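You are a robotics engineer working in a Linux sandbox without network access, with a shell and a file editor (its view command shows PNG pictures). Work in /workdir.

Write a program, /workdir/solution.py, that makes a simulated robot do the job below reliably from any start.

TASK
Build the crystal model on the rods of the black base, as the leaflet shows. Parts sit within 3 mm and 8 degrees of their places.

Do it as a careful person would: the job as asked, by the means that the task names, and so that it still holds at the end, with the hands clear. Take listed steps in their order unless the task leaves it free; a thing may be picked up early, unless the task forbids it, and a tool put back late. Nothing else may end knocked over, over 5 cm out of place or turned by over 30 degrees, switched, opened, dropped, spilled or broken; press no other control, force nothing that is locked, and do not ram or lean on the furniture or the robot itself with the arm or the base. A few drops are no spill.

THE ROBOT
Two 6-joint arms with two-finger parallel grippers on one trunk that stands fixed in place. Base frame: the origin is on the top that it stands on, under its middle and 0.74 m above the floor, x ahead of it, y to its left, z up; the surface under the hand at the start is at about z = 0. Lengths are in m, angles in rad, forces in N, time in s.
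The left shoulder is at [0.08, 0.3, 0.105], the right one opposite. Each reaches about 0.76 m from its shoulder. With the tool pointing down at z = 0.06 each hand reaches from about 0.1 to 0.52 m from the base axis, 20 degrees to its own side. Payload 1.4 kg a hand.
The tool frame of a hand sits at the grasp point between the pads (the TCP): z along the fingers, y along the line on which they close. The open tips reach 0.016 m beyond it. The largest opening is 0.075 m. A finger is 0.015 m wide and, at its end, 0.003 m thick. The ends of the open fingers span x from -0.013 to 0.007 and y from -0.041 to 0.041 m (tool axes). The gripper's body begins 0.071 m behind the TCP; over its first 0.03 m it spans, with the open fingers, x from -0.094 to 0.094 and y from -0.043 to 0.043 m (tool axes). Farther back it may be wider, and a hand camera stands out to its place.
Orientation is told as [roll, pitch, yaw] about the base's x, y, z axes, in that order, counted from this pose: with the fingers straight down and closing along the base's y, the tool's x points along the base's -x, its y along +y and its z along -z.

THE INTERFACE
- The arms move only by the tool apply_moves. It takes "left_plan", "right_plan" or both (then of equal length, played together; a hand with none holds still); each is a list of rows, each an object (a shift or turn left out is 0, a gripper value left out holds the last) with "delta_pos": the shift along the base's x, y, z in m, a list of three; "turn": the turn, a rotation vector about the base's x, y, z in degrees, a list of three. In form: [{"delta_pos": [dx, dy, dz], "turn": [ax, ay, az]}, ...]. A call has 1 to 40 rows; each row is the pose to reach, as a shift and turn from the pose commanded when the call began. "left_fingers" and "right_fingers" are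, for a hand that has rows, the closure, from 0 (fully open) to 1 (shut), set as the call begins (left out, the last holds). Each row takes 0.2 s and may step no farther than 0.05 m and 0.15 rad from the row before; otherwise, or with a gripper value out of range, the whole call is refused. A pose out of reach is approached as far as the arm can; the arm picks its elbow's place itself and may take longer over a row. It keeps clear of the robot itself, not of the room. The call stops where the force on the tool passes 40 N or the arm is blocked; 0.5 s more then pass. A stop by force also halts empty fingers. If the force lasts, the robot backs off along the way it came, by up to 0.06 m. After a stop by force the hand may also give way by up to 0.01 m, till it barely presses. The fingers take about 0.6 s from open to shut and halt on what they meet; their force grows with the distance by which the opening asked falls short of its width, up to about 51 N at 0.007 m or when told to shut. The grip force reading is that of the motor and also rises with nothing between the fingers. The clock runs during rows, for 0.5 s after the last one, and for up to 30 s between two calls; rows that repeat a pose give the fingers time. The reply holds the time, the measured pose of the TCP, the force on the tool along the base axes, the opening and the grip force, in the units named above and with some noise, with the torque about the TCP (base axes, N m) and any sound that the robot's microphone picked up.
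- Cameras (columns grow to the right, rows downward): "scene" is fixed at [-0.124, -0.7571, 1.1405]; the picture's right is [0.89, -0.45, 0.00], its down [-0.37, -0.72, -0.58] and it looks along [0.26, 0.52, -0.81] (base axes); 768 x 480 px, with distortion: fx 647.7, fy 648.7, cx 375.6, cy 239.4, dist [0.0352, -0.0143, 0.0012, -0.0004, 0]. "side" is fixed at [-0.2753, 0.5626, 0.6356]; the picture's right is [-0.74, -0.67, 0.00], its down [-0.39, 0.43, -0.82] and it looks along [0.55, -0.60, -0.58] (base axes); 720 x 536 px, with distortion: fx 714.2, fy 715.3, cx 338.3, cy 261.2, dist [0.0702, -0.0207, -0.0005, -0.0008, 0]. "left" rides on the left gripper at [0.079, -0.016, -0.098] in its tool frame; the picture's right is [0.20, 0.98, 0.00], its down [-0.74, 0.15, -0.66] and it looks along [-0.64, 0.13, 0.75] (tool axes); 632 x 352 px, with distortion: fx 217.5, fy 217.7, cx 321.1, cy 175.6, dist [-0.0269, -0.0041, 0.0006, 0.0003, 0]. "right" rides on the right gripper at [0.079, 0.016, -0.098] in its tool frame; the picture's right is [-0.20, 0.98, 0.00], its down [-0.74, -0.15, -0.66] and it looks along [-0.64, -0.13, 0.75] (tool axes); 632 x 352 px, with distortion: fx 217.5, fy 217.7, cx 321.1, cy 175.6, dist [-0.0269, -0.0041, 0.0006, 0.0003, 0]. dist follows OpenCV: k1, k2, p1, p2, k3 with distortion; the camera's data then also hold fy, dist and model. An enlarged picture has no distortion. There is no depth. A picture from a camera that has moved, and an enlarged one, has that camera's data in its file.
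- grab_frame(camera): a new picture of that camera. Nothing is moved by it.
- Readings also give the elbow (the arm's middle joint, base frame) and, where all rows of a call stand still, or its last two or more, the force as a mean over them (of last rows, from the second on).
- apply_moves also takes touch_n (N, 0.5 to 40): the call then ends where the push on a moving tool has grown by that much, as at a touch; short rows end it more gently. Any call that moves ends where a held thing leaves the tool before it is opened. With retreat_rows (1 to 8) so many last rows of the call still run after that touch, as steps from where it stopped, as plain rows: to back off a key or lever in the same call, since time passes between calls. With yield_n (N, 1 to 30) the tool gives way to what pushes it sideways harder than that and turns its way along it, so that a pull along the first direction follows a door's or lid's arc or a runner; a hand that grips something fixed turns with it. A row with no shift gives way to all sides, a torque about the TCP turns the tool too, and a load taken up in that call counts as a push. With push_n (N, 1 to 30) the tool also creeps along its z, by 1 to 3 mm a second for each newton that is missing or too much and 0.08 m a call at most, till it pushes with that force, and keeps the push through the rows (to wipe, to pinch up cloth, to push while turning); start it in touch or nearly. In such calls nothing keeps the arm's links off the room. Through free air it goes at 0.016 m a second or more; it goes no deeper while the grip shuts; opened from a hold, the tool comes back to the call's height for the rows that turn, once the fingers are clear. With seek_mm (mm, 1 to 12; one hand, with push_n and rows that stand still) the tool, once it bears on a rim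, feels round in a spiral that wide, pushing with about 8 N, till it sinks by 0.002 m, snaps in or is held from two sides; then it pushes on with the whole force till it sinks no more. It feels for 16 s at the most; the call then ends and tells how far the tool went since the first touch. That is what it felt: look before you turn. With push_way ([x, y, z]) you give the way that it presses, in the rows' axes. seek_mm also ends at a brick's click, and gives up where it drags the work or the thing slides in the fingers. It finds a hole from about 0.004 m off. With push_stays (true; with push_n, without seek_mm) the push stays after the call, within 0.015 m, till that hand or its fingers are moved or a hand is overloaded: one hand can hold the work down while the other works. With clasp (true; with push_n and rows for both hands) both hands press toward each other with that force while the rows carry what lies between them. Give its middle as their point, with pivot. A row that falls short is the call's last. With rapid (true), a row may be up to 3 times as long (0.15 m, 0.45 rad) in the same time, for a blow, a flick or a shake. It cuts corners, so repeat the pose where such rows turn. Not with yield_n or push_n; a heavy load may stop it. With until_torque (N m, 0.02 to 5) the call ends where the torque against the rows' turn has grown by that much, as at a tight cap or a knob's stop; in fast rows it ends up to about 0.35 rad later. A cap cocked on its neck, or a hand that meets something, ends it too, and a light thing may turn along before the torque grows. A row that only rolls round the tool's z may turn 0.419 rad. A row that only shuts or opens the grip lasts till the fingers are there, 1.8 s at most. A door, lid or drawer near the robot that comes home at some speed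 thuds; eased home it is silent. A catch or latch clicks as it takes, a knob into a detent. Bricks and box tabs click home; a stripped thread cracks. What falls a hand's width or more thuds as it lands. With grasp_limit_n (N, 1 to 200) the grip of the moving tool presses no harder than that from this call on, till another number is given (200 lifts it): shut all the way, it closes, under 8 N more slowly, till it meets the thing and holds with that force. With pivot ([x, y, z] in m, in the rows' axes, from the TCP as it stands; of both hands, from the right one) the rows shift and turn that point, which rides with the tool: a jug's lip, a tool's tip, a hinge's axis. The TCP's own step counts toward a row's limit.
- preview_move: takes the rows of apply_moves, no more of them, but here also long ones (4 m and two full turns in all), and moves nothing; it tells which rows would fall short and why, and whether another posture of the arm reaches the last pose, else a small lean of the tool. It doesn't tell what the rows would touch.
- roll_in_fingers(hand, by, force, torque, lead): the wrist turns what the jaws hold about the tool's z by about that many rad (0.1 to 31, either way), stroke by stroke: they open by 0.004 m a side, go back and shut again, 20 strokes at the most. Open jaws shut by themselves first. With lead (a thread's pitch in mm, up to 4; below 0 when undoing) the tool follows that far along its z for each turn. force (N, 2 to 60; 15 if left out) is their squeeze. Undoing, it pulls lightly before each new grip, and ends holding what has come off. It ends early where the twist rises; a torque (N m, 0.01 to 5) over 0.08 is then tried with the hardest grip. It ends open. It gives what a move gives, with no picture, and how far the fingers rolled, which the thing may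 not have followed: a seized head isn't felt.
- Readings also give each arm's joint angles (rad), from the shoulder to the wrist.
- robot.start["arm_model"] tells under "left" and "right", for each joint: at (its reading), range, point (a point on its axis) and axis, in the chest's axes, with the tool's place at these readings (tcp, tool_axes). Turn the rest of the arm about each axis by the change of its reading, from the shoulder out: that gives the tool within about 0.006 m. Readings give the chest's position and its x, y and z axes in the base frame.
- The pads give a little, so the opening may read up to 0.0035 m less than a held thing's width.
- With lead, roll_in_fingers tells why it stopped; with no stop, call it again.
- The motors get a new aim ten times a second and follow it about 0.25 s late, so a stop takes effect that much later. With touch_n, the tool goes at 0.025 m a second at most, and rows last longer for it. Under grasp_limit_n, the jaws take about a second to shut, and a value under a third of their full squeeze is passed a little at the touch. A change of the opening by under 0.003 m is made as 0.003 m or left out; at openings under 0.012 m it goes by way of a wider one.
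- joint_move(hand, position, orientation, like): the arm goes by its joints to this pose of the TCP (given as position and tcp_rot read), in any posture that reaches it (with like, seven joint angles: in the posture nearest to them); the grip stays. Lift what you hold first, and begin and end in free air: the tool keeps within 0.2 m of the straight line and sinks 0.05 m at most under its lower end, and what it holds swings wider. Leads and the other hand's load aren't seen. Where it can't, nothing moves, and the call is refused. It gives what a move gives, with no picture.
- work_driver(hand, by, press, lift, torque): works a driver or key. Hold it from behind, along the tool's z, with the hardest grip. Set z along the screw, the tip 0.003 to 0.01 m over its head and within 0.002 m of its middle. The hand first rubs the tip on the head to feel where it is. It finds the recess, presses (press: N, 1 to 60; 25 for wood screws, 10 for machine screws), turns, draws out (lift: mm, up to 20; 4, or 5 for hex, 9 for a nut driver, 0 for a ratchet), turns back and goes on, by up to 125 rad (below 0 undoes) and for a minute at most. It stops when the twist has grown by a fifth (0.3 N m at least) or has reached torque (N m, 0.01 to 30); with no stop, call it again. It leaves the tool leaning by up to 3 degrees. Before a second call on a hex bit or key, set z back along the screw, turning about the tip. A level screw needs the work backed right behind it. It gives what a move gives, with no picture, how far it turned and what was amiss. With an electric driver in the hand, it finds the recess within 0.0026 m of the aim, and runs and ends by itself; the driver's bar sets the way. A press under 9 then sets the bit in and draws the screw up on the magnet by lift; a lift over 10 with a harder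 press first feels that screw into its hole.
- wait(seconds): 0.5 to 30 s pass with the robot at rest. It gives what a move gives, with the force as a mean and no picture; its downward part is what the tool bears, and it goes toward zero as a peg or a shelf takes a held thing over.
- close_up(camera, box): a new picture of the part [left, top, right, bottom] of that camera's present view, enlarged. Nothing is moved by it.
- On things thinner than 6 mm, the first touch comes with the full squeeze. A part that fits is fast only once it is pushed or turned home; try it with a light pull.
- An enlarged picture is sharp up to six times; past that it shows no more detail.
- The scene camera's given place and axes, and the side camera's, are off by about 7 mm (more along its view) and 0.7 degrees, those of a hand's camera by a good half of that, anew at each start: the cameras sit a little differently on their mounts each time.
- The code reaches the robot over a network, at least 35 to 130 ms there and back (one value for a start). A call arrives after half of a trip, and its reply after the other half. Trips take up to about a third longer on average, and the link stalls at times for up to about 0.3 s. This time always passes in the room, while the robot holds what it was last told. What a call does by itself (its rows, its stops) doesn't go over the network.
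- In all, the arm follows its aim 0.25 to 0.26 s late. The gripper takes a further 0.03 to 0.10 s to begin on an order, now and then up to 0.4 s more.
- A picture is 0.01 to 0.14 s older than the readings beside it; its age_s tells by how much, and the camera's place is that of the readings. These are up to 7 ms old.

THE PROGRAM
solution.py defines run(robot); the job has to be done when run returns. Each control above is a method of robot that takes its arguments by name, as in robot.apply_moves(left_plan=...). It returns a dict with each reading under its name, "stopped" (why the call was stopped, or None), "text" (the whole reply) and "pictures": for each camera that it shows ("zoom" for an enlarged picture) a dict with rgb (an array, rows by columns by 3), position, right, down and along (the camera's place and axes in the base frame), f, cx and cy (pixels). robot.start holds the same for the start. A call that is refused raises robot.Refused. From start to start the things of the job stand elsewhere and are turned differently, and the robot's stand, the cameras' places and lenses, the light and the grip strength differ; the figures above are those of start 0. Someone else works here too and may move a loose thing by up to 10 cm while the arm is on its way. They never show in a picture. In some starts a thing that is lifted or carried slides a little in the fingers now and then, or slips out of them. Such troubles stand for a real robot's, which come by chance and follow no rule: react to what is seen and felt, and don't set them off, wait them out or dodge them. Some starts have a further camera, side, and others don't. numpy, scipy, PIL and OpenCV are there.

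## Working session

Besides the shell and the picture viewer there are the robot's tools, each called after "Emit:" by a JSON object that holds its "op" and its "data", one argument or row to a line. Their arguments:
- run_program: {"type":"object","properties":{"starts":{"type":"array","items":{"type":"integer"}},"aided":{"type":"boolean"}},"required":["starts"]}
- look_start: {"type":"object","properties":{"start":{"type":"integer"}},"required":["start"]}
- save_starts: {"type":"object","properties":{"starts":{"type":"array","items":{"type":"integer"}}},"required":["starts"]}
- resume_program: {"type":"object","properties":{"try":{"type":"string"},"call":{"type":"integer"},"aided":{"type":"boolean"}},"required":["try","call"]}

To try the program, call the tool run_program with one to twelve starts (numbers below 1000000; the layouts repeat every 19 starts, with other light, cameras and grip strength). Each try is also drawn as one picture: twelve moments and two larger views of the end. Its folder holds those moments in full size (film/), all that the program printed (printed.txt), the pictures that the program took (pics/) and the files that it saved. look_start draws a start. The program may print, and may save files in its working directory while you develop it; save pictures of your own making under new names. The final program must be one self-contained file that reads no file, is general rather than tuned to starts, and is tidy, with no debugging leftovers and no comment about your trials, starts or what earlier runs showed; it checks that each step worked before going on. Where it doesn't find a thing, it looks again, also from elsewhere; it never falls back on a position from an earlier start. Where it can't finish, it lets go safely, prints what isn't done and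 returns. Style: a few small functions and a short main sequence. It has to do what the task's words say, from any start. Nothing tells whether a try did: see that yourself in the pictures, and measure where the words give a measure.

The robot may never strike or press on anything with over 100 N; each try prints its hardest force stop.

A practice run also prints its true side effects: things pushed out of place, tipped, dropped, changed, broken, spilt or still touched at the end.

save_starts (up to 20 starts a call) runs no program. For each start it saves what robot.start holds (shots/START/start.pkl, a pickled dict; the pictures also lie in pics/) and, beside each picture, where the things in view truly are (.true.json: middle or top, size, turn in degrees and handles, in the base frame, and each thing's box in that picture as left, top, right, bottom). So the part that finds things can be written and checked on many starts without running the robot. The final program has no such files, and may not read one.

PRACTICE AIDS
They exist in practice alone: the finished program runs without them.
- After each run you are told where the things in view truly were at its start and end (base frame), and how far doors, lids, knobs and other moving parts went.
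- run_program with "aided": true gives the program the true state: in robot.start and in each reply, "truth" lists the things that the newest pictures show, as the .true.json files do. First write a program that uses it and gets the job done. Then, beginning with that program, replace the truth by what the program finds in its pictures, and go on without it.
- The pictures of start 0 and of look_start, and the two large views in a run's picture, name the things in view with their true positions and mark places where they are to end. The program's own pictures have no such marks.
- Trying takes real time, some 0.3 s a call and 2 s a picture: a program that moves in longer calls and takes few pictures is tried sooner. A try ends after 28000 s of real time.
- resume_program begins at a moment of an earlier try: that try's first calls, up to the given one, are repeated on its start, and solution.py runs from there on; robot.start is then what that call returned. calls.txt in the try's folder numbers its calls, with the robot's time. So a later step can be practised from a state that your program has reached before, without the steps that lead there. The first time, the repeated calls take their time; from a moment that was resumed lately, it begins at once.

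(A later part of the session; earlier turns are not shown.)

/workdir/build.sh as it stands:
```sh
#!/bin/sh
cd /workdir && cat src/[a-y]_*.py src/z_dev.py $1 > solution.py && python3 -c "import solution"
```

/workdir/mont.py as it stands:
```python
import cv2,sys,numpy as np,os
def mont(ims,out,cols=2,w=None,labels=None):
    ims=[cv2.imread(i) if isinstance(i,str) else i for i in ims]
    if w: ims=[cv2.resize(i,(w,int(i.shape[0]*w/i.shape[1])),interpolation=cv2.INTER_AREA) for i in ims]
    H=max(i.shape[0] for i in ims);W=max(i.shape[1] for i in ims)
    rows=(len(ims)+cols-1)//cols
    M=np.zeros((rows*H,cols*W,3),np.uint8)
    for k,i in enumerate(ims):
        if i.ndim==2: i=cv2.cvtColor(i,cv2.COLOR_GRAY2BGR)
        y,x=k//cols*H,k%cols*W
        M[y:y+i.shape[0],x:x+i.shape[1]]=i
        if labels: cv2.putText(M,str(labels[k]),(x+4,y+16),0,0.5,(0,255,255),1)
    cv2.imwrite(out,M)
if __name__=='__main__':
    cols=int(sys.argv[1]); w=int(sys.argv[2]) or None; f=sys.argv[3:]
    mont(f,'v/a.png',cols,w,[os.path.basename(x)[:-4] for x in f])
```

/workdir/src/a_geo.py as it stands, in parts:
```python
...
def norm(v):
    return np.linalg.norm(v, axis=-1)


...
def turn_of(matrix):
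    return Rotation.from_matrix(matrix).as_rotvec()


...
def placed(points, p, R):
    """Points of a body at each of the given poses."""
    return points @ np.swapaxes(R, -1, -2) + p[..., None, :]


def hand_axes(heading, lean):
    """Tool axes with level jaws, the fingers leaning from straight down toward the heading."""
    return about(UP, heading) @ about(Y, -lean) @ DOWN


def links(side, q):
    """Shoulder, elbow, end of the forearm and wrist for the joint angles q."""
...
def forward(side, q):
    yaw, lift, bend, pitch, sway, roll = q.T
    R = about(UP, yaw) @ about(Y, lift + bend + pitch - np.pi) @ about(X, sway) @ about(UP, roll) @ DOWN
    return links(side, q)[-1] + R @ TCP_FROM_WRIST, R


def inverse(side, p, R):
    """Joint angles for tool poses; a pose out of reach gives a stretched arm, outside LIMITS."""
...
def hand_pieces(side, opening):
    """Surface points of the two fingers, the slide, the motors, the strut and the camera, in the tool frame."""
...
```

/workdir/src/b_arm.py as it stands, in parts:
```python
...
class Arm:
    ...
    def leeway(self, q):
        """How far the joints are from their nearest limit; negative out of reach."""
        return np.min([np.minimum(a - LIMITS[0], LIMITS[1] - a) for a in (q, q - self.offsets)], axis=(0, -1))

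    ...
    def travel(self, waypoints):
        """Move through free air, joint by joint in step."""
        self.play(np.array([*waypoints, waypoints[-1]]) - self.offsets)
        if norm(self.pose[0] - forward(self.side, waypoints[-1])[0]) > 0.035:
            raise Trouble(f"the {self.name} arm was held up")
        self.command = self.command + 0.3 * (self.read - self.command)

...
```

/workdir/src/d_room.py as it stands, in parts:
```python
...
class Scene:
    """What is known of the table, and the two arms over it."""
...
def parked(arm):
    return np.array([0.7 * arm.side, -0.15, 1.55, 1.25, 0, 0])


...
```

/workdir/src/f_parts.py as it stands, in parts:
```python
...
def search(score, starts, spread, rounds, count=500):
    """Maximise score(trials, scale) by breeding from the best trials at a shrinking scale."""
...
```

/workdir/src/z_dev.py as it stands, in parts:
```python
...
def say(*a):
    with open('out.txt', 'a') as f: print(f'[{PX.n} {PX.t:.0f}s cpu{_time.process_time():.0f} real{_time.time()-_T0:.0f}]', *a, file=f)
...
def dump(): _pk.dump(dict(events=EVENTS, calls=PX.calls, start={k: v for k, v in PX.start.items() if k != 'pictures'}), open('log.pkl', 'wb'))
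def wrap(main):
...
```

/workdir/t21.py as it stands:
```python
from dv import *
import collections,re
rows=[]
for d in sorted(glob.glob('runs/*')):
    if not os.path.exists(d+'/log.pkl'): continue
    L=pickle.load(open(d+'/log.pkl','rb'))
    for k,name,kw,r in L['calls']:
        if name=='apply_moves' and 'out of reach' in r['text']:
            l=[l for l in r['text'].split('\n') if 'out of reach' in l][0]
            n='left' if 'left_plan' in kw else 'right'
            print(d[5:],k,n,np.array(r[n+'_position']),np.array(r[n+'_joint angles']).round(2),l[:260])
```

```bash
cd /workdir && sed -i "s/    for k,name,kw,r in L\['calls'\]:/    if not isinstance(L,dict) or 'calls' not in L: continue\n    for k,name,kw,r in L['calls']:/" t21.py && python3 t21.py | cut -c1-420 | tail -60
```

```text
011_start52 645 right [0.3237 0.1196 0.2024] [ 1.18  0.54  0.    0.97  1.02  2.03 -0.18] right hand out of reach, approached as far as the arm can: row 3 (row 3: the arm would meet the other arm; short by 0.003 m and 0.087 rad)
011_start52 646 right [0.3237 0.1195 0.2024] [ 1.18  0.54  0.    0.97  1.02  2.03 -0.18] right hand out of reach, approached as far as the arm can: row 1 (row 1: the arm would meet the other arm; short by 0.008 m and 0.07 rad)
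011_start52 647 right [0.3234 0.119  0.2027] [ 1.18  0.55  0.    0.96  1.03  2.04 -0.18] right hand out of reach, approached as far as the arm can: row 1 (row 1: the arm would meet the other arm; short by 0.012 m and 0.07 rad)
011_start52 648 right [0.3233 0.119  0.2027] [ 1.18  0.55  0.    0.96  1.03  2.04 -0.18] right hand out of reach, approached as far as the arm can: row 1 (row 1: the arm would meet the other arm; short by 0.017 m and 0.07 rad)
011_start52 649 right [0.3233 0.1189 0.2027] [ 1.18  0.55  0.    0.96  1.03  2.04 -0.18] right hand out of reach, approached as far as the arm can: row 1 (row 1: the arm would meet the other arm; short by 0.021 m and 0.07 rad)
011_start52 650 right [0.3232 0.119  0.2027] [ 1.18  0.55  0.    0.96  1.03  2.04 -0.18] right hand out of reach, approached as far as the arm can: row 1 (row 1: the arm would meet the other arm; short by 0.025 m and 0.07 rad)
011_start52 651 right [0.3229 0.118  0.2008] [ 1.18  0.55  0.    0.96  1.03  2.04 -0.18] right hand out of reach, approached as far as the arm can: row 1 (row 1: the arm would meet the other arm; short by 0.025 m and 0.07 rad)
011_start52 654 right [0.3228 0.118  0.2008] [ 1.18  0.55  0.    0.96  1.03  2.04 -0.18] right hand out of reach, approached as far as the arm can: row 1 (row 1: the arm would meet the other arm; short by 0.017 m and 0.07 rad)
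011_start52 655 right [0.3228 0.118  0.2008] [ 1.18  0.55  0.    0.96  1.03  2.04 -0.18] right hand out of reach, approached as far as the arm can: row 1 (row 1: the arm would meet the other arm; short by 0.015 m and 0.07 rad)
011_start52 665 right [0.4639 0.02   0.2555] [0.84 0.79 0.   0.33 1.41 2.31 0.95] right hand out of reach, approached as far as the arm can: row 14 (row 14: the arm can't take that pose from this posture; short by 0.011 m and 0.035 rad)
011_start52 669 right [0.4645 0.0225 0.2469] [0.84 0.86 0.   0.23 1.46 2.31 0.94] right hand out of reach, approached as far as the arm can: row 1 (row 1: the arm can't take that pose from this posture; short by 0.022 m and 0.087 rad)
011_start52 687 right [ 0.3005 -0.1672  0.0523] [ 0.61 -0.7   0.    2.99 -0.18  1.51 -1.14] right hand out of reach, approached as far as the arm can: row 12 (row 12: joint 3 at its end (1 is at the shoulder); short by 0.01 m and 0.0 rad)
011_start52 693 right [ 0.3019 -0.1694  0.0518] [ 0.6  -0.7   0.    3.   -0.19  1.49 -1.16] right hand out of reach, approached as far as the arm can: row 1 (row 1: joint 3 at its end (1 is at the shoulder); short by 0.014 m and 0.0 rad)
011_start52 694 right [ 0.3882 -0.057   0.2683] [0.83 0.48 0.   0.71 1.52 2.15 0.31] right hand out of reach, approached as far as the arm can: row 11 (row 11: joint 4 at its end (1 is at the shoulder); short by 0.022 m and 0.087 rad)
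011_start52 698 right [ 0.2727 -0.2784  0.089 ] [ 0.06 -0.64  0.    2.47  0.72  1.46 -0.23] right hand out of reach, approached as far as the arm can: row 21 (row 21: the arm would meet the robot's body; short by 0.003 m and 0.0 rad)
011_start52 699 right [ 0.2726 -0.2784  0.089 ] [ 0.06 -0.64  0.    2.47  0.72  1.46 -0.23] right hand out of reach, approached as far as the arm can: row 1 (row 1: the arm would meet the robot's body; short by 0.022 m and 0.017 rad)
011_start52 700 right [ 0.2726 -0.2784  0.0889] [ 0.06 -0.64  0.    2.47  0.72  1.46 -0.23] right hand out of reach, approached as far as the arm can: row 1 (row 1: the arm would meet the robot's body; short by 0.027 m and 0.035 rad)
011_start52 701 right [ 0.2726 -0.2785  0.0889] [ 0.06 -0.64  0.    2.47  0.72  1.46 -0.23] right hand out of reach, approached as far as the arm can: row 1 (row 1: the arm would meet the robot's body; short by 0.025 m and 0.052 rad)
011_start52 703 right [ 0.3613 -0.3564  0.155 ] [0.22 0.34 0.   1.55 1.52 2.56 0.9 ] right hand out of reach, approached as far as the arm can: row 19 (row 19: joint 4 at its end (1 is at the shoulder); short by 0.012 m and 0.07 rad)
011_start52 705 right [ 0.3601 -0.3555  0.1553] [0.22 0.34 0.   1.55 1.53 2.56 0.92] right hand out of reach, approached as far as the arm can: row 1 (row 1: joint 4 at its end (1 is at the shoulder); short by 0.006 m and 0.0 rad)
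011_start52 706 right [ 0.3388 -0.3486  0.1413] [0.24 0.31 0.   1.64 1.52 2.51 0.92] right hand out of reach, approached as far as the arm can: row 2 (row 2: joint 4 at its end (1 is at the shoulder); short by 0.01 m and 0.035 rad)
011_start52 707 right [ 0.2472 -0.3081  0.1332] [ 0.58 -0.67  0.    2.4   1.    2.41  0.5 ] right hand out of reach, approached as far as the arm can: row 9 (row 9: the arm would meet the robot's body; short by 0.015 m and 0.087 rad)
011_start52 708 right [ 0.2958 -0.1934  0.206 ] [ 0.91 -0.02  0.    1.72  1.52  2.59  1.04] right hand out of reach, approached as far as the arm can: row 5 (row 5: joint 4 at its end (1 is at the shoulder); short by 0.018 m and 0.017 rad)
011_start52 808 left [0.3624 0.1015 0.1958] [0.56 0.41 0.   1.03 1.52 1.53 0.07] left hand out of reach, approached as far as the arm can: row 6 (row 6: joint 4 at its end (1 is at the shoulder); short by 0.004 m and 0.105 rad)
011_start52 809 left [0.3624 0.1016 0.1949] [0.55 0.42 0.   1.01 1.53 1.52 0.07] left hand out of reach, approached as far as the arm can: row 1 (row 1: joint 4 at its end (1 is at the shoulder); short by 0.005 m and 0.052 rad)
011_start52 810 left [0.356  0.1051 0.1846] [0.55 0.42 0.   1.06 1.53 1.52 0.06] left hand out of reach, approached as far as the arm can: row 1 (row 1: joint 4 at its end (1 is at the shoulder); short by 0.006 m and 0.035 rad)
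011_start52 954 left [0.3634 0.1013 0.2025] [0.57 0.4  0.   1.   1.53 1.56 0.06] left hand out of reach, approached as far as the arm can: row 4 (row 4: joint 4 at its end (1 is at the shoulder); short by 0.005 m and 0.07 rad)
011_start52 955 left [0.3635 0.1017 0.2011] [0.56 0.41 0.   1.   1.53 1.56 0.06] left hand out of reach, approached as far as the arm can: row 2 (row 2: joint 4 at its end (1 is at the shoulder); short by 0.005 m and 0.087 rad)
011_start52 956 left [0.3623 0.103  0.1966] [0.56 0.41 0.   1.02 1.53 1.55 0.06] left hand out of reach, approached as far as the arm can: row 2 (row 2: joint 4 at its end (1 is at the shoulder); short by 0.005 m and 0.087 rad)
011_start52 957 left [0.3598 0.1038 0.1922] [0.56 0.41 0.   1.03 1.53 1.54 0.06] left hand out of reach, approached as far as the arm can: row 1 (row 1: joint 4 at its end (1 is at the shoulder); short by 0.007 m and 0.07 rad)
012_start57 749 right [ 0.1644 -0.3124  0.0457] [-0.07  0.04  0.    2.29  1.26  1.59 -0.06] right hand out of reach, approached as far as the arm can: row 3 (row 3: the arm would meet the robot's body; short by 0.007 m and 0.0 rad)
012_start57 750 right [ 0.1642 -0.3124  0.0452] [-0.07  0.04  0.    2.3   1.26  1.59 -0.06] right hand out of reach, approached as far as the arm can: row 1 (row 1: the arm would meet the robot's body; short by 0.006 m and 0.017 rad)
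012_start57 751 right [ 0.1642 -0.3124  0.0452] [-0.07  0.04  0.    2.3   1.26  1.59 -0.07] right hand out of reach, approached as far as the arm can: row 1 (row 1: the arm would meet the robot's body; short by 0.007 m and 0.017 rad)
012_start57 752 right [ 0.1642 -0.3126  0.0452] [-0.07  0.04  0.    2.3   1.26  1.59 -0.07] right hand out of reach, approached as far as the arm can: row 1 (row 1: the arm would meet the robot's body; short by 0.008 m and 0.0 rad)
012_start57 753 right [ 0.1641 -0.3126  0.0452] [-0.07  0.04  0.    2.3   1.26  1.59 -0.07] right hand out of reach, approached as far as the arm can: row 1 (row 1: the arm would meet the robot's body; short by 0.009 m and 0.0 rad)
012_start57 754 right [ 0.1641 -0.3126  0.0452] [-0.07  0.04  0.    2.3   1.26  1.59 -0.07] right hand out of reach, approached as far as the arm can: row 1 (row 1: the arm would meet the robot's body; short by 0.008 m and 0.0 rad)
012_start57 755 right [ 0.164  -0.3126  0.0452] [-0.07  0.04  0.    2.3   1.26  1.59 -0.07] right hand out of reach, approached as far as the arm can: row 1 (row 1: the arm would meet the robot's body; short by 0.009 m and 0.0 rad)
012_start57 758 right [ 0.1688 -0.3167  0.1053] [-0.07 -0.02  0.    2.11  1.52  1.61 -0.05] right hand out of reach, approached as far as the arm can: row 3 (row 3: joint 4 at its end (1 is at the shoulder); short by 0.026 m and 0.017 rad)
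012_start57 760 right [ 0.1777 -0.3205  0.1208] [-0.08 -0.13  0.    2.07  1.52  1.62 -0.09] right hand out of reach, approached as far as the arm can: row 1 (row 1: joint 4 at its end (1 is at the shoulder); short by 0.007 m and 0.052 rad)
012_start57 763 right [ 0.1776 -0.321   0.1192] [-0.09 -0.11  0.    2.07  1.52  1.61 -0.07] right hand out of reach, approached as far as the arm can: row 1 (row 1: joint 4 at its end (1 is at the shoulder); short by 0.002 m and 0.052 rad)
012_start61 474 left [0.257  0.2419 0.0794] [ 0.3  -0.66  0.    2.51  0.71  1.61  0.1 ] left hand out of reach, approached as far as the arm can: row 4 (row 4: the arm would meet the robot's body; short by 0.003 m and 0.0 rad)
012_start61 476 left [0.257  0.2419 0.0793] [ 0.3  -0.66  0.    2.51  0.71  1.61  0.1 ] left hand out of reach, approached as far as the arm can: row 1 (row 1: the arm would meet the robot's body; short by 0.01 m and 0.0 rad)
012_start61 477 left [0.257  0.242  0.0792] [ 0.3  -0.66  0.    2.51  0.71  1.61  0.1 ] left hand out of reach, approached as far as the arm can: row 1 (row 1: the arm would meet the robot's body; short by 0.01 m and 0.0 rad)
012_start61 478 left [0.2569 0.242  0.0792] [ 0.3  -0.66  0.    2.51  0.71  1.61  0.1 ] left hand out of reach, approached as far as the arm can: row 1 (row 1: the arm would meet the robot's body; short by 0.01 m and 0.0 rad)
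012_start61 479 left [0.2569 0.242  0.0792] [ 0.3  -0.66  0.    2.51  0.71  1.61  0.1 ] left hand out of reach, approached as far as the arm can: row 1 (row 1: the arm would meet the robot's body; short by 0.01 m and 0.0 rad)
012_start61 480 left [0.2569 0.242  0.0791] [ 0.3  -0.66  0.    2.51  0.71  1.61  0.1 ] left hand out of reach, approached as far as the arm can: row 1 (row 1: the arm would meet the robot's body; short by 0.01 m and 0.0 rad)
012_start61 481 left [0.2569 0.242  0.0791] [ 0.3  -0.66  0.    2.51  0.71  1.61  0.1 ] left hand out of reach, approached as far as the arm can: row 1 (row 1: the arm would meet the robot's body; short by 0.009 m and 0.0 rad)
012_start61 482 left [0.2569 0.2421 0.079 ] [ 0.3  -0.66  0.    2.51  0.71  1.61  0.1 ] left hand out of reach, approached as far as the arm can: row 1 (row 1: the arm would meet the robot's body; short by 0.01 m and 0.0 rad)
012_start63 300 left [0.1763 0.3915 0.0549] [-1.31 -0.56  0.    2.58  1.18  0.78 -1.7 ] left hand out of reach, approached as far as the arm can: row 2 (row 2: the arm would meet the robot's body; short by 0.012 m and 0.0 rad)
012_start63 301 left [0.1763 0.3914 0.0548] [-1.31 -0.56  0.    2.58  1.18  0.78 -1.7 ] left hand out of reach, approached as far as the arm can: row 1 (row 1: the arm would meet the robot's body; short by 0.009 m and 0.0 rad)
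012_start63 302 left [0.1763 0.3914 0.0548] [-1.31 -0.56  0.    2.58  1.18  0.78 -1.7 ] left hand out of reach, approached as far as the arm can: row 1 (row 1: the arm would meet the robot's body; short by 0.01 m and 0.0 rad)
012_start63 303 left [0.1763 0.3913 0.0548] [-1.31 -0.56  0.    2.58  1.18  0.78 -1.7 ] left hand out of reach, approached as far as the arm can: row 1 (row 1: the arm would meet the robot's body; short by 0.01 m and 0.0 rad)
012_start63 304 left [0.1763 0.3913 0.0547] [-1.31 -0.56  0.    2.58  1.18  0.78 -1.7 ] left hand out of reach, approached as far as the arm can: row 1 (row 1: the arm would meet the robot's body; short by 0.01 m and 0.0 rad)
012_start63 305 left [0.1763 0.3912 0.0547] [-1.3  -0.56  0.    2.58  1.18  0.78 -1.7 ] left hand out of reach, approached as far as the arm can: row 1 (row 1: the arm would meet the robot's body; short by 0.01 m and 0.0 rad)
012_start63 306 left [0.1763 0.3912 0.0547] [-1.3  -0.56  0.    2.58  1.18  0.78 -1.7 ] left hand out of reach, approached as far as the arm can: row 1 (row 1: the arm would meet the robot's body; short by 0.009 m and 0.0 rad)
012_start63 307 left [0.1985 0.4578 0.1734] [-1.28 -0.28  0.    1.95  1.52  0.78 -1.69] left hand out of reach, approached as far as the arm can: row 6 (row 6: joint 4 at its end (1 is at the shoulder); short by 0.019 m and 0.0 rad)
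012_start63 311 left [0.196  0.4624 0.1789] [-1.28 -0.28  0.    1.92  1.52  0.8  -1.64] left hand out of reach, approached as far as the arm can: row 1 (row 1: joint 4 at its end (1 is at the shoulder); short by 0.011 m and 0.052 rad)
012_start63 312 left [0.1969 0.4635 0.1787] [-1.28 -0.27  0.    1.91  1.53  0.8  -1.64] left hand out of reach, approached as far as the arm can: row 1 (row 1: joint 4 at its end (1 is at the shoulder); short by 0.009 m and 0.087 rad)
012_start64 764 left [0.1421 0.3468 0.1382] [-0.8  -0.52  0.    2.16  1.52  1.5   0.35] left hand out of reach, approached as far as the arm can: row 9 (row 9: joint 4 at its end (1 is at the shoulder); short by 0.013 m and 0.07 rad)
012_start64 765 left [0.1422 0.3463 0.1403] [-0.81 -0.53  0.    2.16  1.52  1.5   0.34] left hand out of reach, approached as far as the arm can: row 2 (row 2: joint 4 at its end (1 is at the shoulder); short by 0.011 m and 0.052 rad)
```

```bash
cd /workdir && cp -r src old/src_012 && cat > x5.py <<'E'
def main(robot):
    sc=Scene(robot); arm=sc.arms[0]
    for a in sc.arms: a.travel([np.r_[a.q[0], parked(a)[1:]], parked(a)])
    out=[]; rng=np.random.default_rng(1)
    for q0 in [np.array([0.0,-0.15,1.75,1.25,0,0]),np.array([-0.7,-0.15,1.75,1.25,0,0]),np.array([0.9,-0.15,1.75,1.25,0,0])]:
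        arm.travel([q0]); p0,R0=forward(1,arm.command)
        n=0
        while n<260:
            p=np.array([rng.uniform(0.05,0.34),rng.uniform(0.05,0.55),rng.uniform(0.02,0.16)])
            R=hand_axes(rng.uniform(-2.5,2.5),rng.uniform(-0.7,1.2))
            q=inverse(1,p,R)
            if arm.leeway(q)<0.03 or abs(q[0]-q0[0])>0.6: continue
            pts=placed(np.vstack(hand_pieces(1,0.075)),p,R)
            d=norm(pts[:,:2]-[0.06,0.3]).min()
            if d>0.11 or d<0.02 or pts[:,2].min()<0.003: continue
            n+=1
            try: r=robot.preview_move(left_plan=[{"delta_pos":(p-p0).tolist(),"turn":np.degrees(turn_of(R@R0.T)).tolist()}]); t=r['text']
            except robot.Refused as e: t='REFUSED '+str(e)
            out.append((q,p,R,t))
            if n<6: say(q,d,t)
    _pk.dump(out,open('prev.pkl','wb'))
run=wrap(main)
E
./build.sh x5.py && echo ok
```

```text
ok
```

Emit:
{"op": "run_program", "data": {
  "starts": [19]
}}

```text
start 19: the program ran to its end; ended at 82 s after 785 calls; force stops 0; side effects: none; picture: runs/013_start19/film.png
truly, at the start (base frame, m): model base middle [0.305, -0.042, 0.067], turned -86.0 degrees; green ball middle [0.402, 0.246, 0.017], turned -105.0 degrees; green ball middle [0.2, 0.155, 0.029], turned -145.0 degrees; white spacer middle [0.297, 0.098, 0.04], turned -88.0 degrees; green ball middle [0.171, -0.004, 0.017], turned 170.0 degrees; green ball middle [0.261, 0.383, 0.017], turned -167.0 degrees; white spacer middle [0.295, 0.158, 0.04], turned -88.0 degrees; green ball middle [0.244, -0.237, 0.029], turned 56.0 degrees; green ball middle [0.175, -0.095, 0.017], turned 71.0 degrees; white spacer middle [0.298, -0.343, 0.04], turned -100.0 degrees; green ball middle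 [0.37, -0.247, 0.017], turned 132.0 degrees; green ball middle [0.167, -0.31, 0.017], turned -74.0 degrees; white spacer middle [0.309, -0.284, 0.04], turned -100.0 degrees; orange spacer middle [0.403, 0.322, 0.023], turned -121.0 degrees; purple ball middle [0.206, -0.44, 0.015], turned 60.0 degrees; peg board middle [0.269, -0.307, 0.012], turned -100.0 degrees
truly, at the end (base frame, m): model base middle [0.305, -0.042, 0.067], turned -86.0 degrees; green ball middle [0.402, 0.246, 0.017], turned -105.0 degrees; green ball middle [0.2, 0.155, 0.029], turned -145.0 degrees; white spacer middle [0.297, 0.098, 0.04], turned -88.0 degrees; green ball middle [0.171, -0.004, 0.017], turned 170.0 degrees; green ball middle [0.261, 0.383, 0.017], turned -167.0 degrees; white spacer middle [0.295, 0.158, 0.04], turned -88.0 degrees; green ball middle [0.244, -0.237, 0.029], turned 56.0 degrees; green ball middle [0.175, -0.095, 0.017], turned 71.0 degrees; white spacer middle [0.298, -0.343, 0.04], turned -100.0 degrees; green ball middle [0.37, -0.247, 0.017], turned 132.0 degrees; green ball middle [0.167, -0.31, 0.017], turned -74.0 degrees; white spacer middle [0.309, -0.284, 0.04], turned -100.0 degrees; orange spacer middle [0.403, 0.322, 0.023], turned -121.0 degrees; purple ball middle [0.206, -0.44, 0.015], turned 60.0 degrees; peg board middle [0.269, -0.307, 0.012], turned -100.0 degrees
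```

```bash
cd /workdir && head -c 2500 runs/013_start19/out.txt; cat > t22.py <<'E'
from dv import *
import collections,re
D=pickle.load(open('runs/013_start19/prev.pkl','rb'))
print(collections.Counter(re.sub(r'[-\d.]+','#',t)[:200] for q,p,R,t in D).most_common(12))
E
python3 t22.py
```

```text
[4 8s cpu1 real9] [ 0.5745 -0.188   2.5787  0.8454 -0.6623  1.418 ] 0.10994528717455519 every row is in reach
[5 8s cpu1 real9] [-0.0194 -0.6456  2.3235  1.444  -0.0553 -1.2299] 0.042675600362539604 left hand would fall short: row 1 (row 1: the arm would meet the robot's body; short by 0.007 m and 0.052 rad; no clear posture reaches the last pose from here)
[6 8s cpu1 real10] [ 0.5306 -0.5356  2.5059  1.1625 -0.0287 -1.2736] 0.06555016019982564 left hand would fall short: row 1 (row 1: the arm would meet the robot's body; short by 0.004 m and 0.017 rad; no clear posture reaches the last pose from here; it does with the tool turned by [-0.192, 0.175, 0.0] rad about the base axes)
[7 8s cpu1 real10] [ 0.3548 -0.4013  2.5129  0.9073 -0.5526  1.8015] 0.10571848148470192 every row is in reach
[8 8s cpu1 real10] [-0.5554  0.1445  2.4155  1.1774 -0.1405  0.2037] 0.04967894217201625 every row is in reach
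[265 33s cpu4 real77] [-0.3447  0.1714  2.164   1.426  -0.2064  0.2796] 0.08583086058363902 every row is in reach
[266 33s cpu4 real77] [-0.2071 -1.1407  2.7007  0.9326 -1.0249 -0.8449] 0.02889876870268786 left hand would fall short: row 1 (row 1: the arm would meet the robot's body; short by 0.049 m and 0.419 rad; no clear posture reaches the last pose from here; it does with the tool turned by [-0.017, 0.105, -0.244] rad about the base axes)
[267 33s cpu4 real77] [-0.1871 -1.0868  2.5117  0.829   0.5098  0.3781] 0.020282165052744567 every row is in reach
[268 33s cpu4 real77] [-1.1688 -0.6049  2.488   0.8418 -0.2047 -0.4306] 0.041381959091658885 left hand would fall short: row 1 (row 1: the arm would meet the robot's body; short by 0.021 m and 0.122 rad; no clear posture reaches the last pose from here; it does with the tool turned by [0.017, 0.227, -0.122] rad about the base axes)
[269 33s cpu4 real78] [-0.4865 -0.7755  2.4485  0.9374 -0.5865 -0.7555] 0.06346627426625032 every row is in reach
[526 59s cpu7 real144] [ 0.7552 -0.2315  2.1786  0.863  -0.1183 -0.3305] 0.10626272425598723 every row is in reach
[527 59s cpu7 real144] [ 0.5422 -0.6232  2.4112  0.9393 -0.3773 -0.6973] 0.06978579631320916 every row is in reach
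[528 59s cpu7 real144] [ 0.4042 -0.6304  2.6475  0.6522 -0.1079 -0.2078] 0.03047089378805635 left hand would fall short: row 1 (row 1: the arm would meet the robot's body; short by 0.055 m and 0.209 rad; no clear posture reaches the last pose from here; it does with the tool turned by [-0.454, -0.07, -0.244] rad about the base axes)
[529 59s cpu7 [('every row is in reach', 602), ("left hand would fall short: row # (row #: the arm would meet the robot's body; short by # m and # rad; no clear posture reaches the last pose from here; it does with the tool turned by [#, #, #] rad a", 131), ("left hand would fall short: row # (row #: the arm would meet the robot's body; short by # m and # rad; no clear posture reaches the last pose from here)", 38), ("left hand would fall short: row # (row #: the arm would meet the robot's body; short by # m and # rad; another posture of the arm reaches the last pose)", 9)]
```

```bash
cd /workdir && cat > t22.py <<'E'
from dv import *
D=pickle.load(open('runs/013_start19/prev.pkl','rb'))
q=np.array([d[0] for d in D]); bad=np.array(['short' in d[3] for d in D])
p,R=forward(1,q)
P=hand_pieces(1,0.075)
J=links(1,q)
def seg(pts,a,b):
    ab=(b-a)[:,None]; t=np.clip(((pts-a[:,None])*ab).sum(-1)/(ab*ab).sum(-1),0,1); return norm(pts-a[:,None]-t[...,None]*ab)
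def best(f,name):
    o=np.argsort(f); b=bad[o]; err=np.cumsum(~b)+(b.sum()-np.cumsum(b)); k=err.argmin()
    print(f'{name:30s} thr {f[o][k]:.3f} err {err[k]}  max bad {f[bad].max():.3f} p98 {np.percentile(f[bad],98):.3f} min good {f[~bad].min():.3f}; good lost at max {np.sum(f[~bad]<f[bad].max())}')
N=len(q); A=np.tile([0.06,0.3,0],(N,1)); 
names=['f1','f2','slide','motors','strut','cam']
F={}
for n,pc in zip(names+['all'],P+[np.vstack(P)]):
    pts=placed(pc,p,R)
    F[n+' upper']=seg(pts,J[0],J[1]).min(1); F[n+' post']=seg(pts,A,A+[0,0,0.08]).min(1); F[n+' post2']=seg(pts,A,A+[0,0,0.12]).min(1)
for k,f in F.items(): best(f,k)
print(bad.sum())
best(norm(J[3]-J[0]),'wrist-shoulder'); best(norm(J[2]-J[0]),'fore-shoulder')
E
python3 t22.py
```

```text
f1 upper                       thr 0.046 err 135  max bad 0.180 p98 0.167 min good 0.045; good lost at max 455
f1 post                        thr 0.072 err 140  max bad 0.200 p98 0.189 min good 0.050; good lost at max 450
f1 post2                       thr 0.062 err 140  max bad 0.200 p98 0.184 min good 0.050; good lost at max 472
f2 upper                       thr 0.047 err 137  max bad 0.166 p98 0.151 min good 0.046; good lost at max 420
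f2 post                        thr 0.071 err 132  max bad 0.185 p98 0.171 min good 0.061; good lost at max 403
f2 post2                       thr 0.061 err 138  max bad 0.184 p98 0.169 min good 0.052; good lost at max 433
slide upper                    thr 0.052 err 103  max bad 0.151 p98 0.131 min good 0.040; good lost at max 491
slide post                     thr 0.074 err 111  max bad 0.172 p98 0.156 min good 0.037; good lost at max 461
slide post2                    thr 0.064 err 106  max bad 0.170 p98 0.148 min good 0.037; good lost at max 494
motors upper                   thr 0.081 err 101  max bad 0.151 p98 0.146 min good 0.045; good lost at max 418
motors post                    thr 0.111 err 111  max bad 0.179 p98 0.175 min good 0.063; good lost at max 382
motors post2                   thr 0.096 err 100  max bad 0.175 p98 0.158 min good 0.059; good lost at max 469
strut upper                    thr 0.065 err 122  max bad 0.144 p98 0.126 min good 0.032; good lost at max 548
strut post                     thr 0.091 err 130  max bad 0.179 p98 0.159 min good 0.055; good lost at max 508
strut post2                    thr 0.077 err 129  max bad 0.149 p98 0.133 min good 0.043; good lost at max 481
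cam upper                      thr 0.041 err 132  max bad 0.213 p98 0.191 min good 0.020; good lost at max 590
cam post                       thr 0.065 err 114  max bad 0.240 p98 0.216 min good 0.061; good lost at max 585
cam post2                      thr 0.060 err 121  max bad 0.218 p98 0.199 min good 0.046; good lost at max 582
all upper                      thr 0.040 err 64  max bad 0.076 p98 0.064 min good 0.020; good lost at max 322
all post                       thr 0.071 err 52  max bad 0.099 p98 0.084 min good 0.037; good lost at max 272
all post2                      thr 0.058 err 58  max bad 0.099 p98 0.075 min good 0.037; good lost at max 373
178
wrist-shoulder                 thr 0.147 err 125  max bad 0.233 p98 0.200 min good 0.086; good lost at max 465
fore-shoulder                  thr 0.202 err 173  max bad 0.292 p98 0.260 min good 0.111; good lost at max 482
```

```bash
cd /workdir && cat >> t22.py <<'E'
print()
pts=placed(np.vstack(P),p,R); up=F['all upper']
res=[]
for cx in (0.05,0.06,0.07,0.08):
  for top in (0.04,0.06,0.08,0.1,0.12):
    A=np.tile([cx,0.3,0],(N,1)); po=seg(pts,A,A+[0,0,top]).min(1)
    for a in np.arange(0.05,0.1,0.004):
      for b in np.arange(0.03,0.07,0.004):
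        pred=(po<a)|(up<b); res.append((3*np.sum(bad&~pred)+np.sum(~bad&pred),np.sum(bad&~pred),np.sum(~bad&pred),cx,top,round(a,3),round(b,3)))
for r in sorted(res)[:8]: print(r)
import re
short=np.array([float(re.search(r'short by ([\d.]+)',d[3]).group(1)) if 'short' in d[3] else 0 for d in D])
_,_,_,cx,top,a,b=sorted(res)[0]
A=np.tile([cx,0.3,0],(N,1)); dd=seg(pts,A,A+[0,0,top]); po=dd.min(1)
lab=np.concatenate([[n]*len(pc) for n,pc in zip(names,P)])
for k in np.flatnonzero(bad&~((po<a)|(up<b))): print(q[k].round(2),p[k].round(3),'short',short[k],'post',po[k].round(3),lab[dd[k].argmin()],'upper',up[k].round(3))
E
python3 t22.py | tail -32
```

```text
f1 post2                       thr 0.062 err 140  max bad 0.200 p98 0.184 min good 0.050; good lost at max 472
f2 upper                       thr 0.047 err 137  max bad 0.166 p98 0.151 min good 0.046; good lost at max 420
f2 post                        thr 0.071 err 132  max bad 0.185 p98 0.171 min good 0.061; good lost at max 403
f2 post2                       thr 0.061 err 138  max bad 0.184 p98 0.169 min good 0.052; good lost at max 433
slide upper                    thr 0.052 err 103  max bad 0.151 p98 0.131 min good 0.040; good lost at max 491
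slide post                     thr 0.074 err 111  max bad 0.172 p98 0.156 min good 0.037; good lost at max 461
slide post2                    thr 0.064 err 106  max bad 0.170 p98 0.148 min good 0.037; good lost at max 494
motors upper                   thr 0.081 err 101  max bad 0.151 p98 0.146 min good 0.045; good lost at max 418
motors post                    thr 0.111 err 111  max bad 0.179 p98 0.175 min good 0.063; good lost at max 382
motors post2                   thr 0.096 err 100  max bad 0.175 p98 0.158 min good 0.059; good lost at max 469
strut upper                    thr 0.065 err 122  max bad 0.144 p98 0.126 min good 0.032; good lost at max 548
strut post                     thr 0.091 err 130  max bad 0.179 p98 0.159 min good 0.055; good lost at max 508
strut post2                    thr 0.077 err 129  max bad 0.149 p98 0.133 min good 0.043; good lost at max 481
cam upper                      thr 0.041 err 132  max bad 0.213 p98 0.191 min good 0.020; good lost at max 590
cam post                       thr 0.065 err 114  max bad 0.240 p98 0.216 min good 0.061; good lost at max 585
cam post2                      thr 0.060 err 121  max bad 0.218 p98 0.199 min good 0.046; good lost at max 582
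all upper                      thr 0.040 err 64  max bad 0.076 p98 0.064 min good 0.020; good lost at max 322
all post                       thr 0.071 err 52  max bad 0.099 p98 0.084 min good 0.037; good lost at max 272
all post2                      thr 0.058 err 58  max bad 0.099 p98 0.075 min good 0.037; good lost at max 373
178
wrist-shoulder                 thr 0.147 err 125  max bad 0.233 p98 0.200 min good 0.086; good lost at max 465
fore-shoulder                  thr 0.202 err 173  max bad 0.292 p98 0.260 min good 0.111; good lost at max 482

(np.int64(75), np.int64(1), np.int64(72), 0.05, 0.04, np.float64(0.09), np.float64(0.046))
(np.int64(78), np.int64(6), np.int64(60), 0.05, 0.04, np.float64(0.09), np.float64(0.042))
(np.int64(78), np.int64(8), np.int64(54), 0.06, 0.08, np.float64(0.074), np.float64(0.03))
(np.int64(79), np.int64(1), np.int64(76), 0.05, 0.06, np.float64(0.086), np.float64(0.046))
(np.int64(81), np.int64(3), np.int64(72), 0.06, 0.06, np.float64(0.078), np.float64(0.046))
(np.int64(82), np.int64(8), np.int64(58), 0.06, 0.08, np.float64(0.074), np.float64(0.034))
(np.int64(83), np.int64(0), np.int64(83), 0.05, 0.04, np.float64(0.094), np.float64(0.046))
(np.int64(83), np.int64(6), np.int64(65), 0.05, 0.06, np.float64(0.082), np.float64(0.046))
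[ 1.12 -0.48  2.56  1.03  0.13 -1.84] [0.073 0.472 0.039] short 0.003 post 0.093 f2 upper 0.056
```

```bash
cd /workdir && cat ed.py && cat t20.py && cat g6.py && cat t16.py
```

```text
def sub(f,a,b,n=1):
    s=open('/workdir/src/'+f).read(); assert s.count(a)>=1,(f,a); open('/workdir/src/'+f,'w').write(s.replace(a,b) if n==0 else s.replace(a,b,n))
def cut(f,a,b,new):
    s=open('/workdir/src/'+f).read(); i=s.index(a); j=s.index(b,i) if b else len(s); open('/workdir/src/'+f,'w').write(s[:i]+new+s[j:])
from dv import *
ims=[]; out=[]
for run in sorted(glob.glob('runs/01[12]*')):
    L=Log(run); done=[e['call'] for e in L.ev('done')]
    for e in L.ev('seat'):
        P=L.part(e['part']); v=L.view(e['view'],True)
        true='012' in run or P.kind is not WHITE and run[-2:]!='30' or any(t['name']==P.kind.name and norm(np.array(t['centre'])-P.centre)<0.008 for t in v.truth or [])
        out.append(dict(run=run[-2:],call=e['call'],kind=P.kind.name,centre=P.centre,true=true,score=e['score'],v=dict(rgb=v.rgb.astype(np.uint8),f=v.f,centre=v.centre,p=v.p,R=v.R)))
        if '012' in run and not P.kind.ball and e['score']<0.24:
            im=img(v); dots(im,v,outline(P.kind,P.centre[None],P.axis[None],v.p)[0],r=1); im=im[:,140:492].copy()
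            cv2.putText(im,'%s %d %.2f'%(run[-2:],e['call'],e['score']),(5,25),0,0.8,(0,255,255),2); ims.append(im)
L=Log('012_start62'); e=[e for e in L.ev('loose') if e['call']<=561][-1]; v=L.view(e['view'],True); P=L.part(e['part']); im=img(v); dots(im,v,outline(P.kind,P.centre[None],P.axis[None],v.p)[0],r=1); print(e['score'])
pickle.dump(out,open('/tmp/seat.pkl','wb')); print(len(ims)); mont(ims[:35]+[im[:,140:492].copy()],'v/a.png',9,210)
from g1 import *
if not os.path.exists('/tmp/balls.pkl'):
    out=[]
    for g in pairs(['012_start%d'%n for n in range(57,67)]):
        g.pop('L')
        if g['part'].kind.ball and norm(g['part'].centre-g['tip']-g['gap'])<0.012:
            d=dict(run=g['run'],call=g['call'],kind=g['part'].kind.name,centre=g['part'].centre,axis=g['part'].axis,gap=g['gap'],tip=g['tip'],R=g['arm'].pose[1])
            for k,own in ('own',True),('watch',False):
                v=g[k]; d[k]=dict(rgb=v.rgb.astype(np.uint8),f=v.f,centre=v.centre,p=v.p,R=v.R,rod=g['ev'][own]['rod'],seen=g['ev'][own]['seen']['centre'])
            out.append(d)
    pickle.dump(out,open('/tmp/balls.pkl','wb'))
D=pickle.load(open('/tmp/balls.pkl','rb')); K={k.name:k for k in KINDS}
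def mk(d):
    v=View.__new__(View); v.__dict__.update(d); v.rgb=v.rgb.astype(np.float32); return v
def fit_ball(view,part):
    kind,sight=part.kind,unit(part.centre-view.p)
    def score(centres,scale):
        width=max(0.003*scale,0.0003,0.8/view.scale(part.centre)); pixels=width*view.scale(part.centre)
        points,normals=outline(kind,centres,np.tile(part.axis,(len(centres),1)),view.p)
        tint=layer(view,kind,pixels); outer=points+width*normals
        edges=contrast(view,layer(view,None,pixels),points-width*normals,outer)
        inside=np.nan_to_num(view.at(tint,points-(width+0.0007)*normals)); outside=np.nan_to_num(view.at(tint,outer+0.0007*normals))
        own=np.clip((inside-np.maximum(outside,0))/kind.least,0,1)
        return (edges*(A+(1-A)*own)).mean(-1)-PEN*norm(centres-part.centre)-20*abs((centres-part.centre)@sight)
    return search(score,part.centre[None],0.004,11)
def old(view,part):
    sight=unit(part.centre-view.p)
    s,v=fit_part(view,part.kind,np.r_[part.centre,part.axis][None],0.007,0,lambda c,_:20*abs((c-part.centre)@sight)+PEN*norm(c-part.centre)); return s.centre,v
A=0.2;PEN=10;F=fit_ball
exec(sys.argv[1]); E=[]
for d in D:
    P=Part(K[d['kind']],d['centre'],d['axis']); rows=[];gaps=[]
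    for k in 'own','watch':
        v=mk(d[k]); c,s=F(v,P) if k=='watch' else (v.seen,0)
        sight=unit(c-v.p); side=unit(np.cross(sight,UP)); rows+=[10*side,np.cross(side,sight)]; gaps+=[r@(c-v.rod) for r in rows[-2:]]
    err=(np.linalg.lstsq(np.array(rows),np.array(gaps),rcond=None)[0]-d['gap'])*1000; E.append(norm(err[:2]))
    if E[-1]>2: print(d['run'],d['call'],d['kind'],err.round(1),round(s,2),'dir',(-sight@d['R']).round(2),'prior',((d['centre']-d['tip']-d['gap'])*1000).round(1))
print(len(E),np.percentile(E,[50,80,90,95,100]).round(1))
# offline planning with the real approach check; mode 'drop' lays parts down at random
from t9 import *
import __main__
def held_for(P,p,R): return Part(P.kind,(P.centre-p)@R*[1,0,1],upward(P.axis@R))
def plan_one(S,kind,rod,parts,out):
    for att in range(5):
        tabs={a:lean_costs(S,a,kind,rod) for a in S.arms}; maps={p:S.relief(skip_part=p) for p in parts}
        (c,arm,p,R),P=min([(best_grasp(p,maps[p],tabs),p) for p in parts],key=lambda o:o[0][0]); direct=bool(arm)
        if not arm: (c,arm,p,R),P=min([(best_relay(S,p,maps[p],tabs),p) for p in parts],key=lambda o:o[0][0])
        if not arm: out.append(f'[{kind.name[0]} STUCK {P.centre[:2].round(2)}]'); return P
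        arm.held=held_for(P,p,R); arm.opening=2*kind.radius; S.parts.remove(P); ap=best_approach(S,arm,rod); h=arm.held
        if ap:
            way=S.column(arm,*aligned(arm,ap[0],S.tip(rod)+0.02*UP)); lw=arm.leeway(way).min()
        arm.held=None; S.parts.append(P)
        if ap: out.append(f'{kind.name[0]}{arm.name[0].upper()}{c:.1f}/{np.degrees(lean_for(h.axis)):.0f}'+('' if direct else '!')+(f'(lw{lw:.2f})' if lw<0.02 else '')); return P
        if direct: out.append(f'[MISMATCH {np.degrees(lean_for(h.axis)):.0f}]')
        c,_,g=best_place(S,arm,P,[np.array([v]) for v in (p,R,0.0)],maps[P],tabs)
        if not g: out.append('[NOPLACE]'); continue
        t=np.degrees(np.arccos(min(1,P.axis[2]))); P.centre=g[0]+g[1]@R.T@(P.centre-p); P.axis=g[1]@R.T@P.axis; P.axis*=np.sign(P.axis[2]+1e-9)
        out.append(f'[relay {c:.1f} t{t:.0f}>{np.degrees(np.arccos(min(1,P.axis[2]))):.0f}]')
    out.append('[LOOP]'); return P
if __name__=='__main__':
  drop=sys.argv[1]=='drop'
  for n in map(int,sys.argv[2:]):
    S=true_scene(n); out=[]; t0=time.time(); r=np.random.default_rng(n)
    far=sorted(range(1,5),key=lambda r:-S.tip(r)[0])
    for kind,rods in (ORANGE,[0]),(PURPLE,[0]),(GREEN,far),(WHITE,far),(GREEN,far):
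        for rod in rods:
            parts=S.loose(kind)
            if drop:
                P=parts[0]; parts=[P]
                if r.random()<(0.25 if kind is GREEN else 0.6):
                    m=S.relief(skip_part=P)[1]
                    while True:
                        c=np.r_[r.uniform(0.17,0.48),r.uniform(-0.45,0.45),0]; y=r.uniform(0,6.28); t=r.uniform(0,1.57) if kind.ball else np.pi/2
                        Q=Part(kind,c+UP*kind.radius,np.array([np.sin(t)*np.cos(y),np.sin(t)*np.sin(y),np.cos(t)]))
                        if S.open_table(c) and height_over(Q.box(0.002)*[1,1,0],m).min()==0: break
                    P.centre,P.axis=Q.centre,Q.axis; out.append('*')
            P=plan_one(S,kind,rod,parts,out)
            P.centre=np.r_[S.tip(rod)[:2],S.seat(rod)+kind.half]; P.axis=UP; P.rod=rod
    print(n,' '.join(out),f'{time.time()-t0:.0f}s',flush=True)
```

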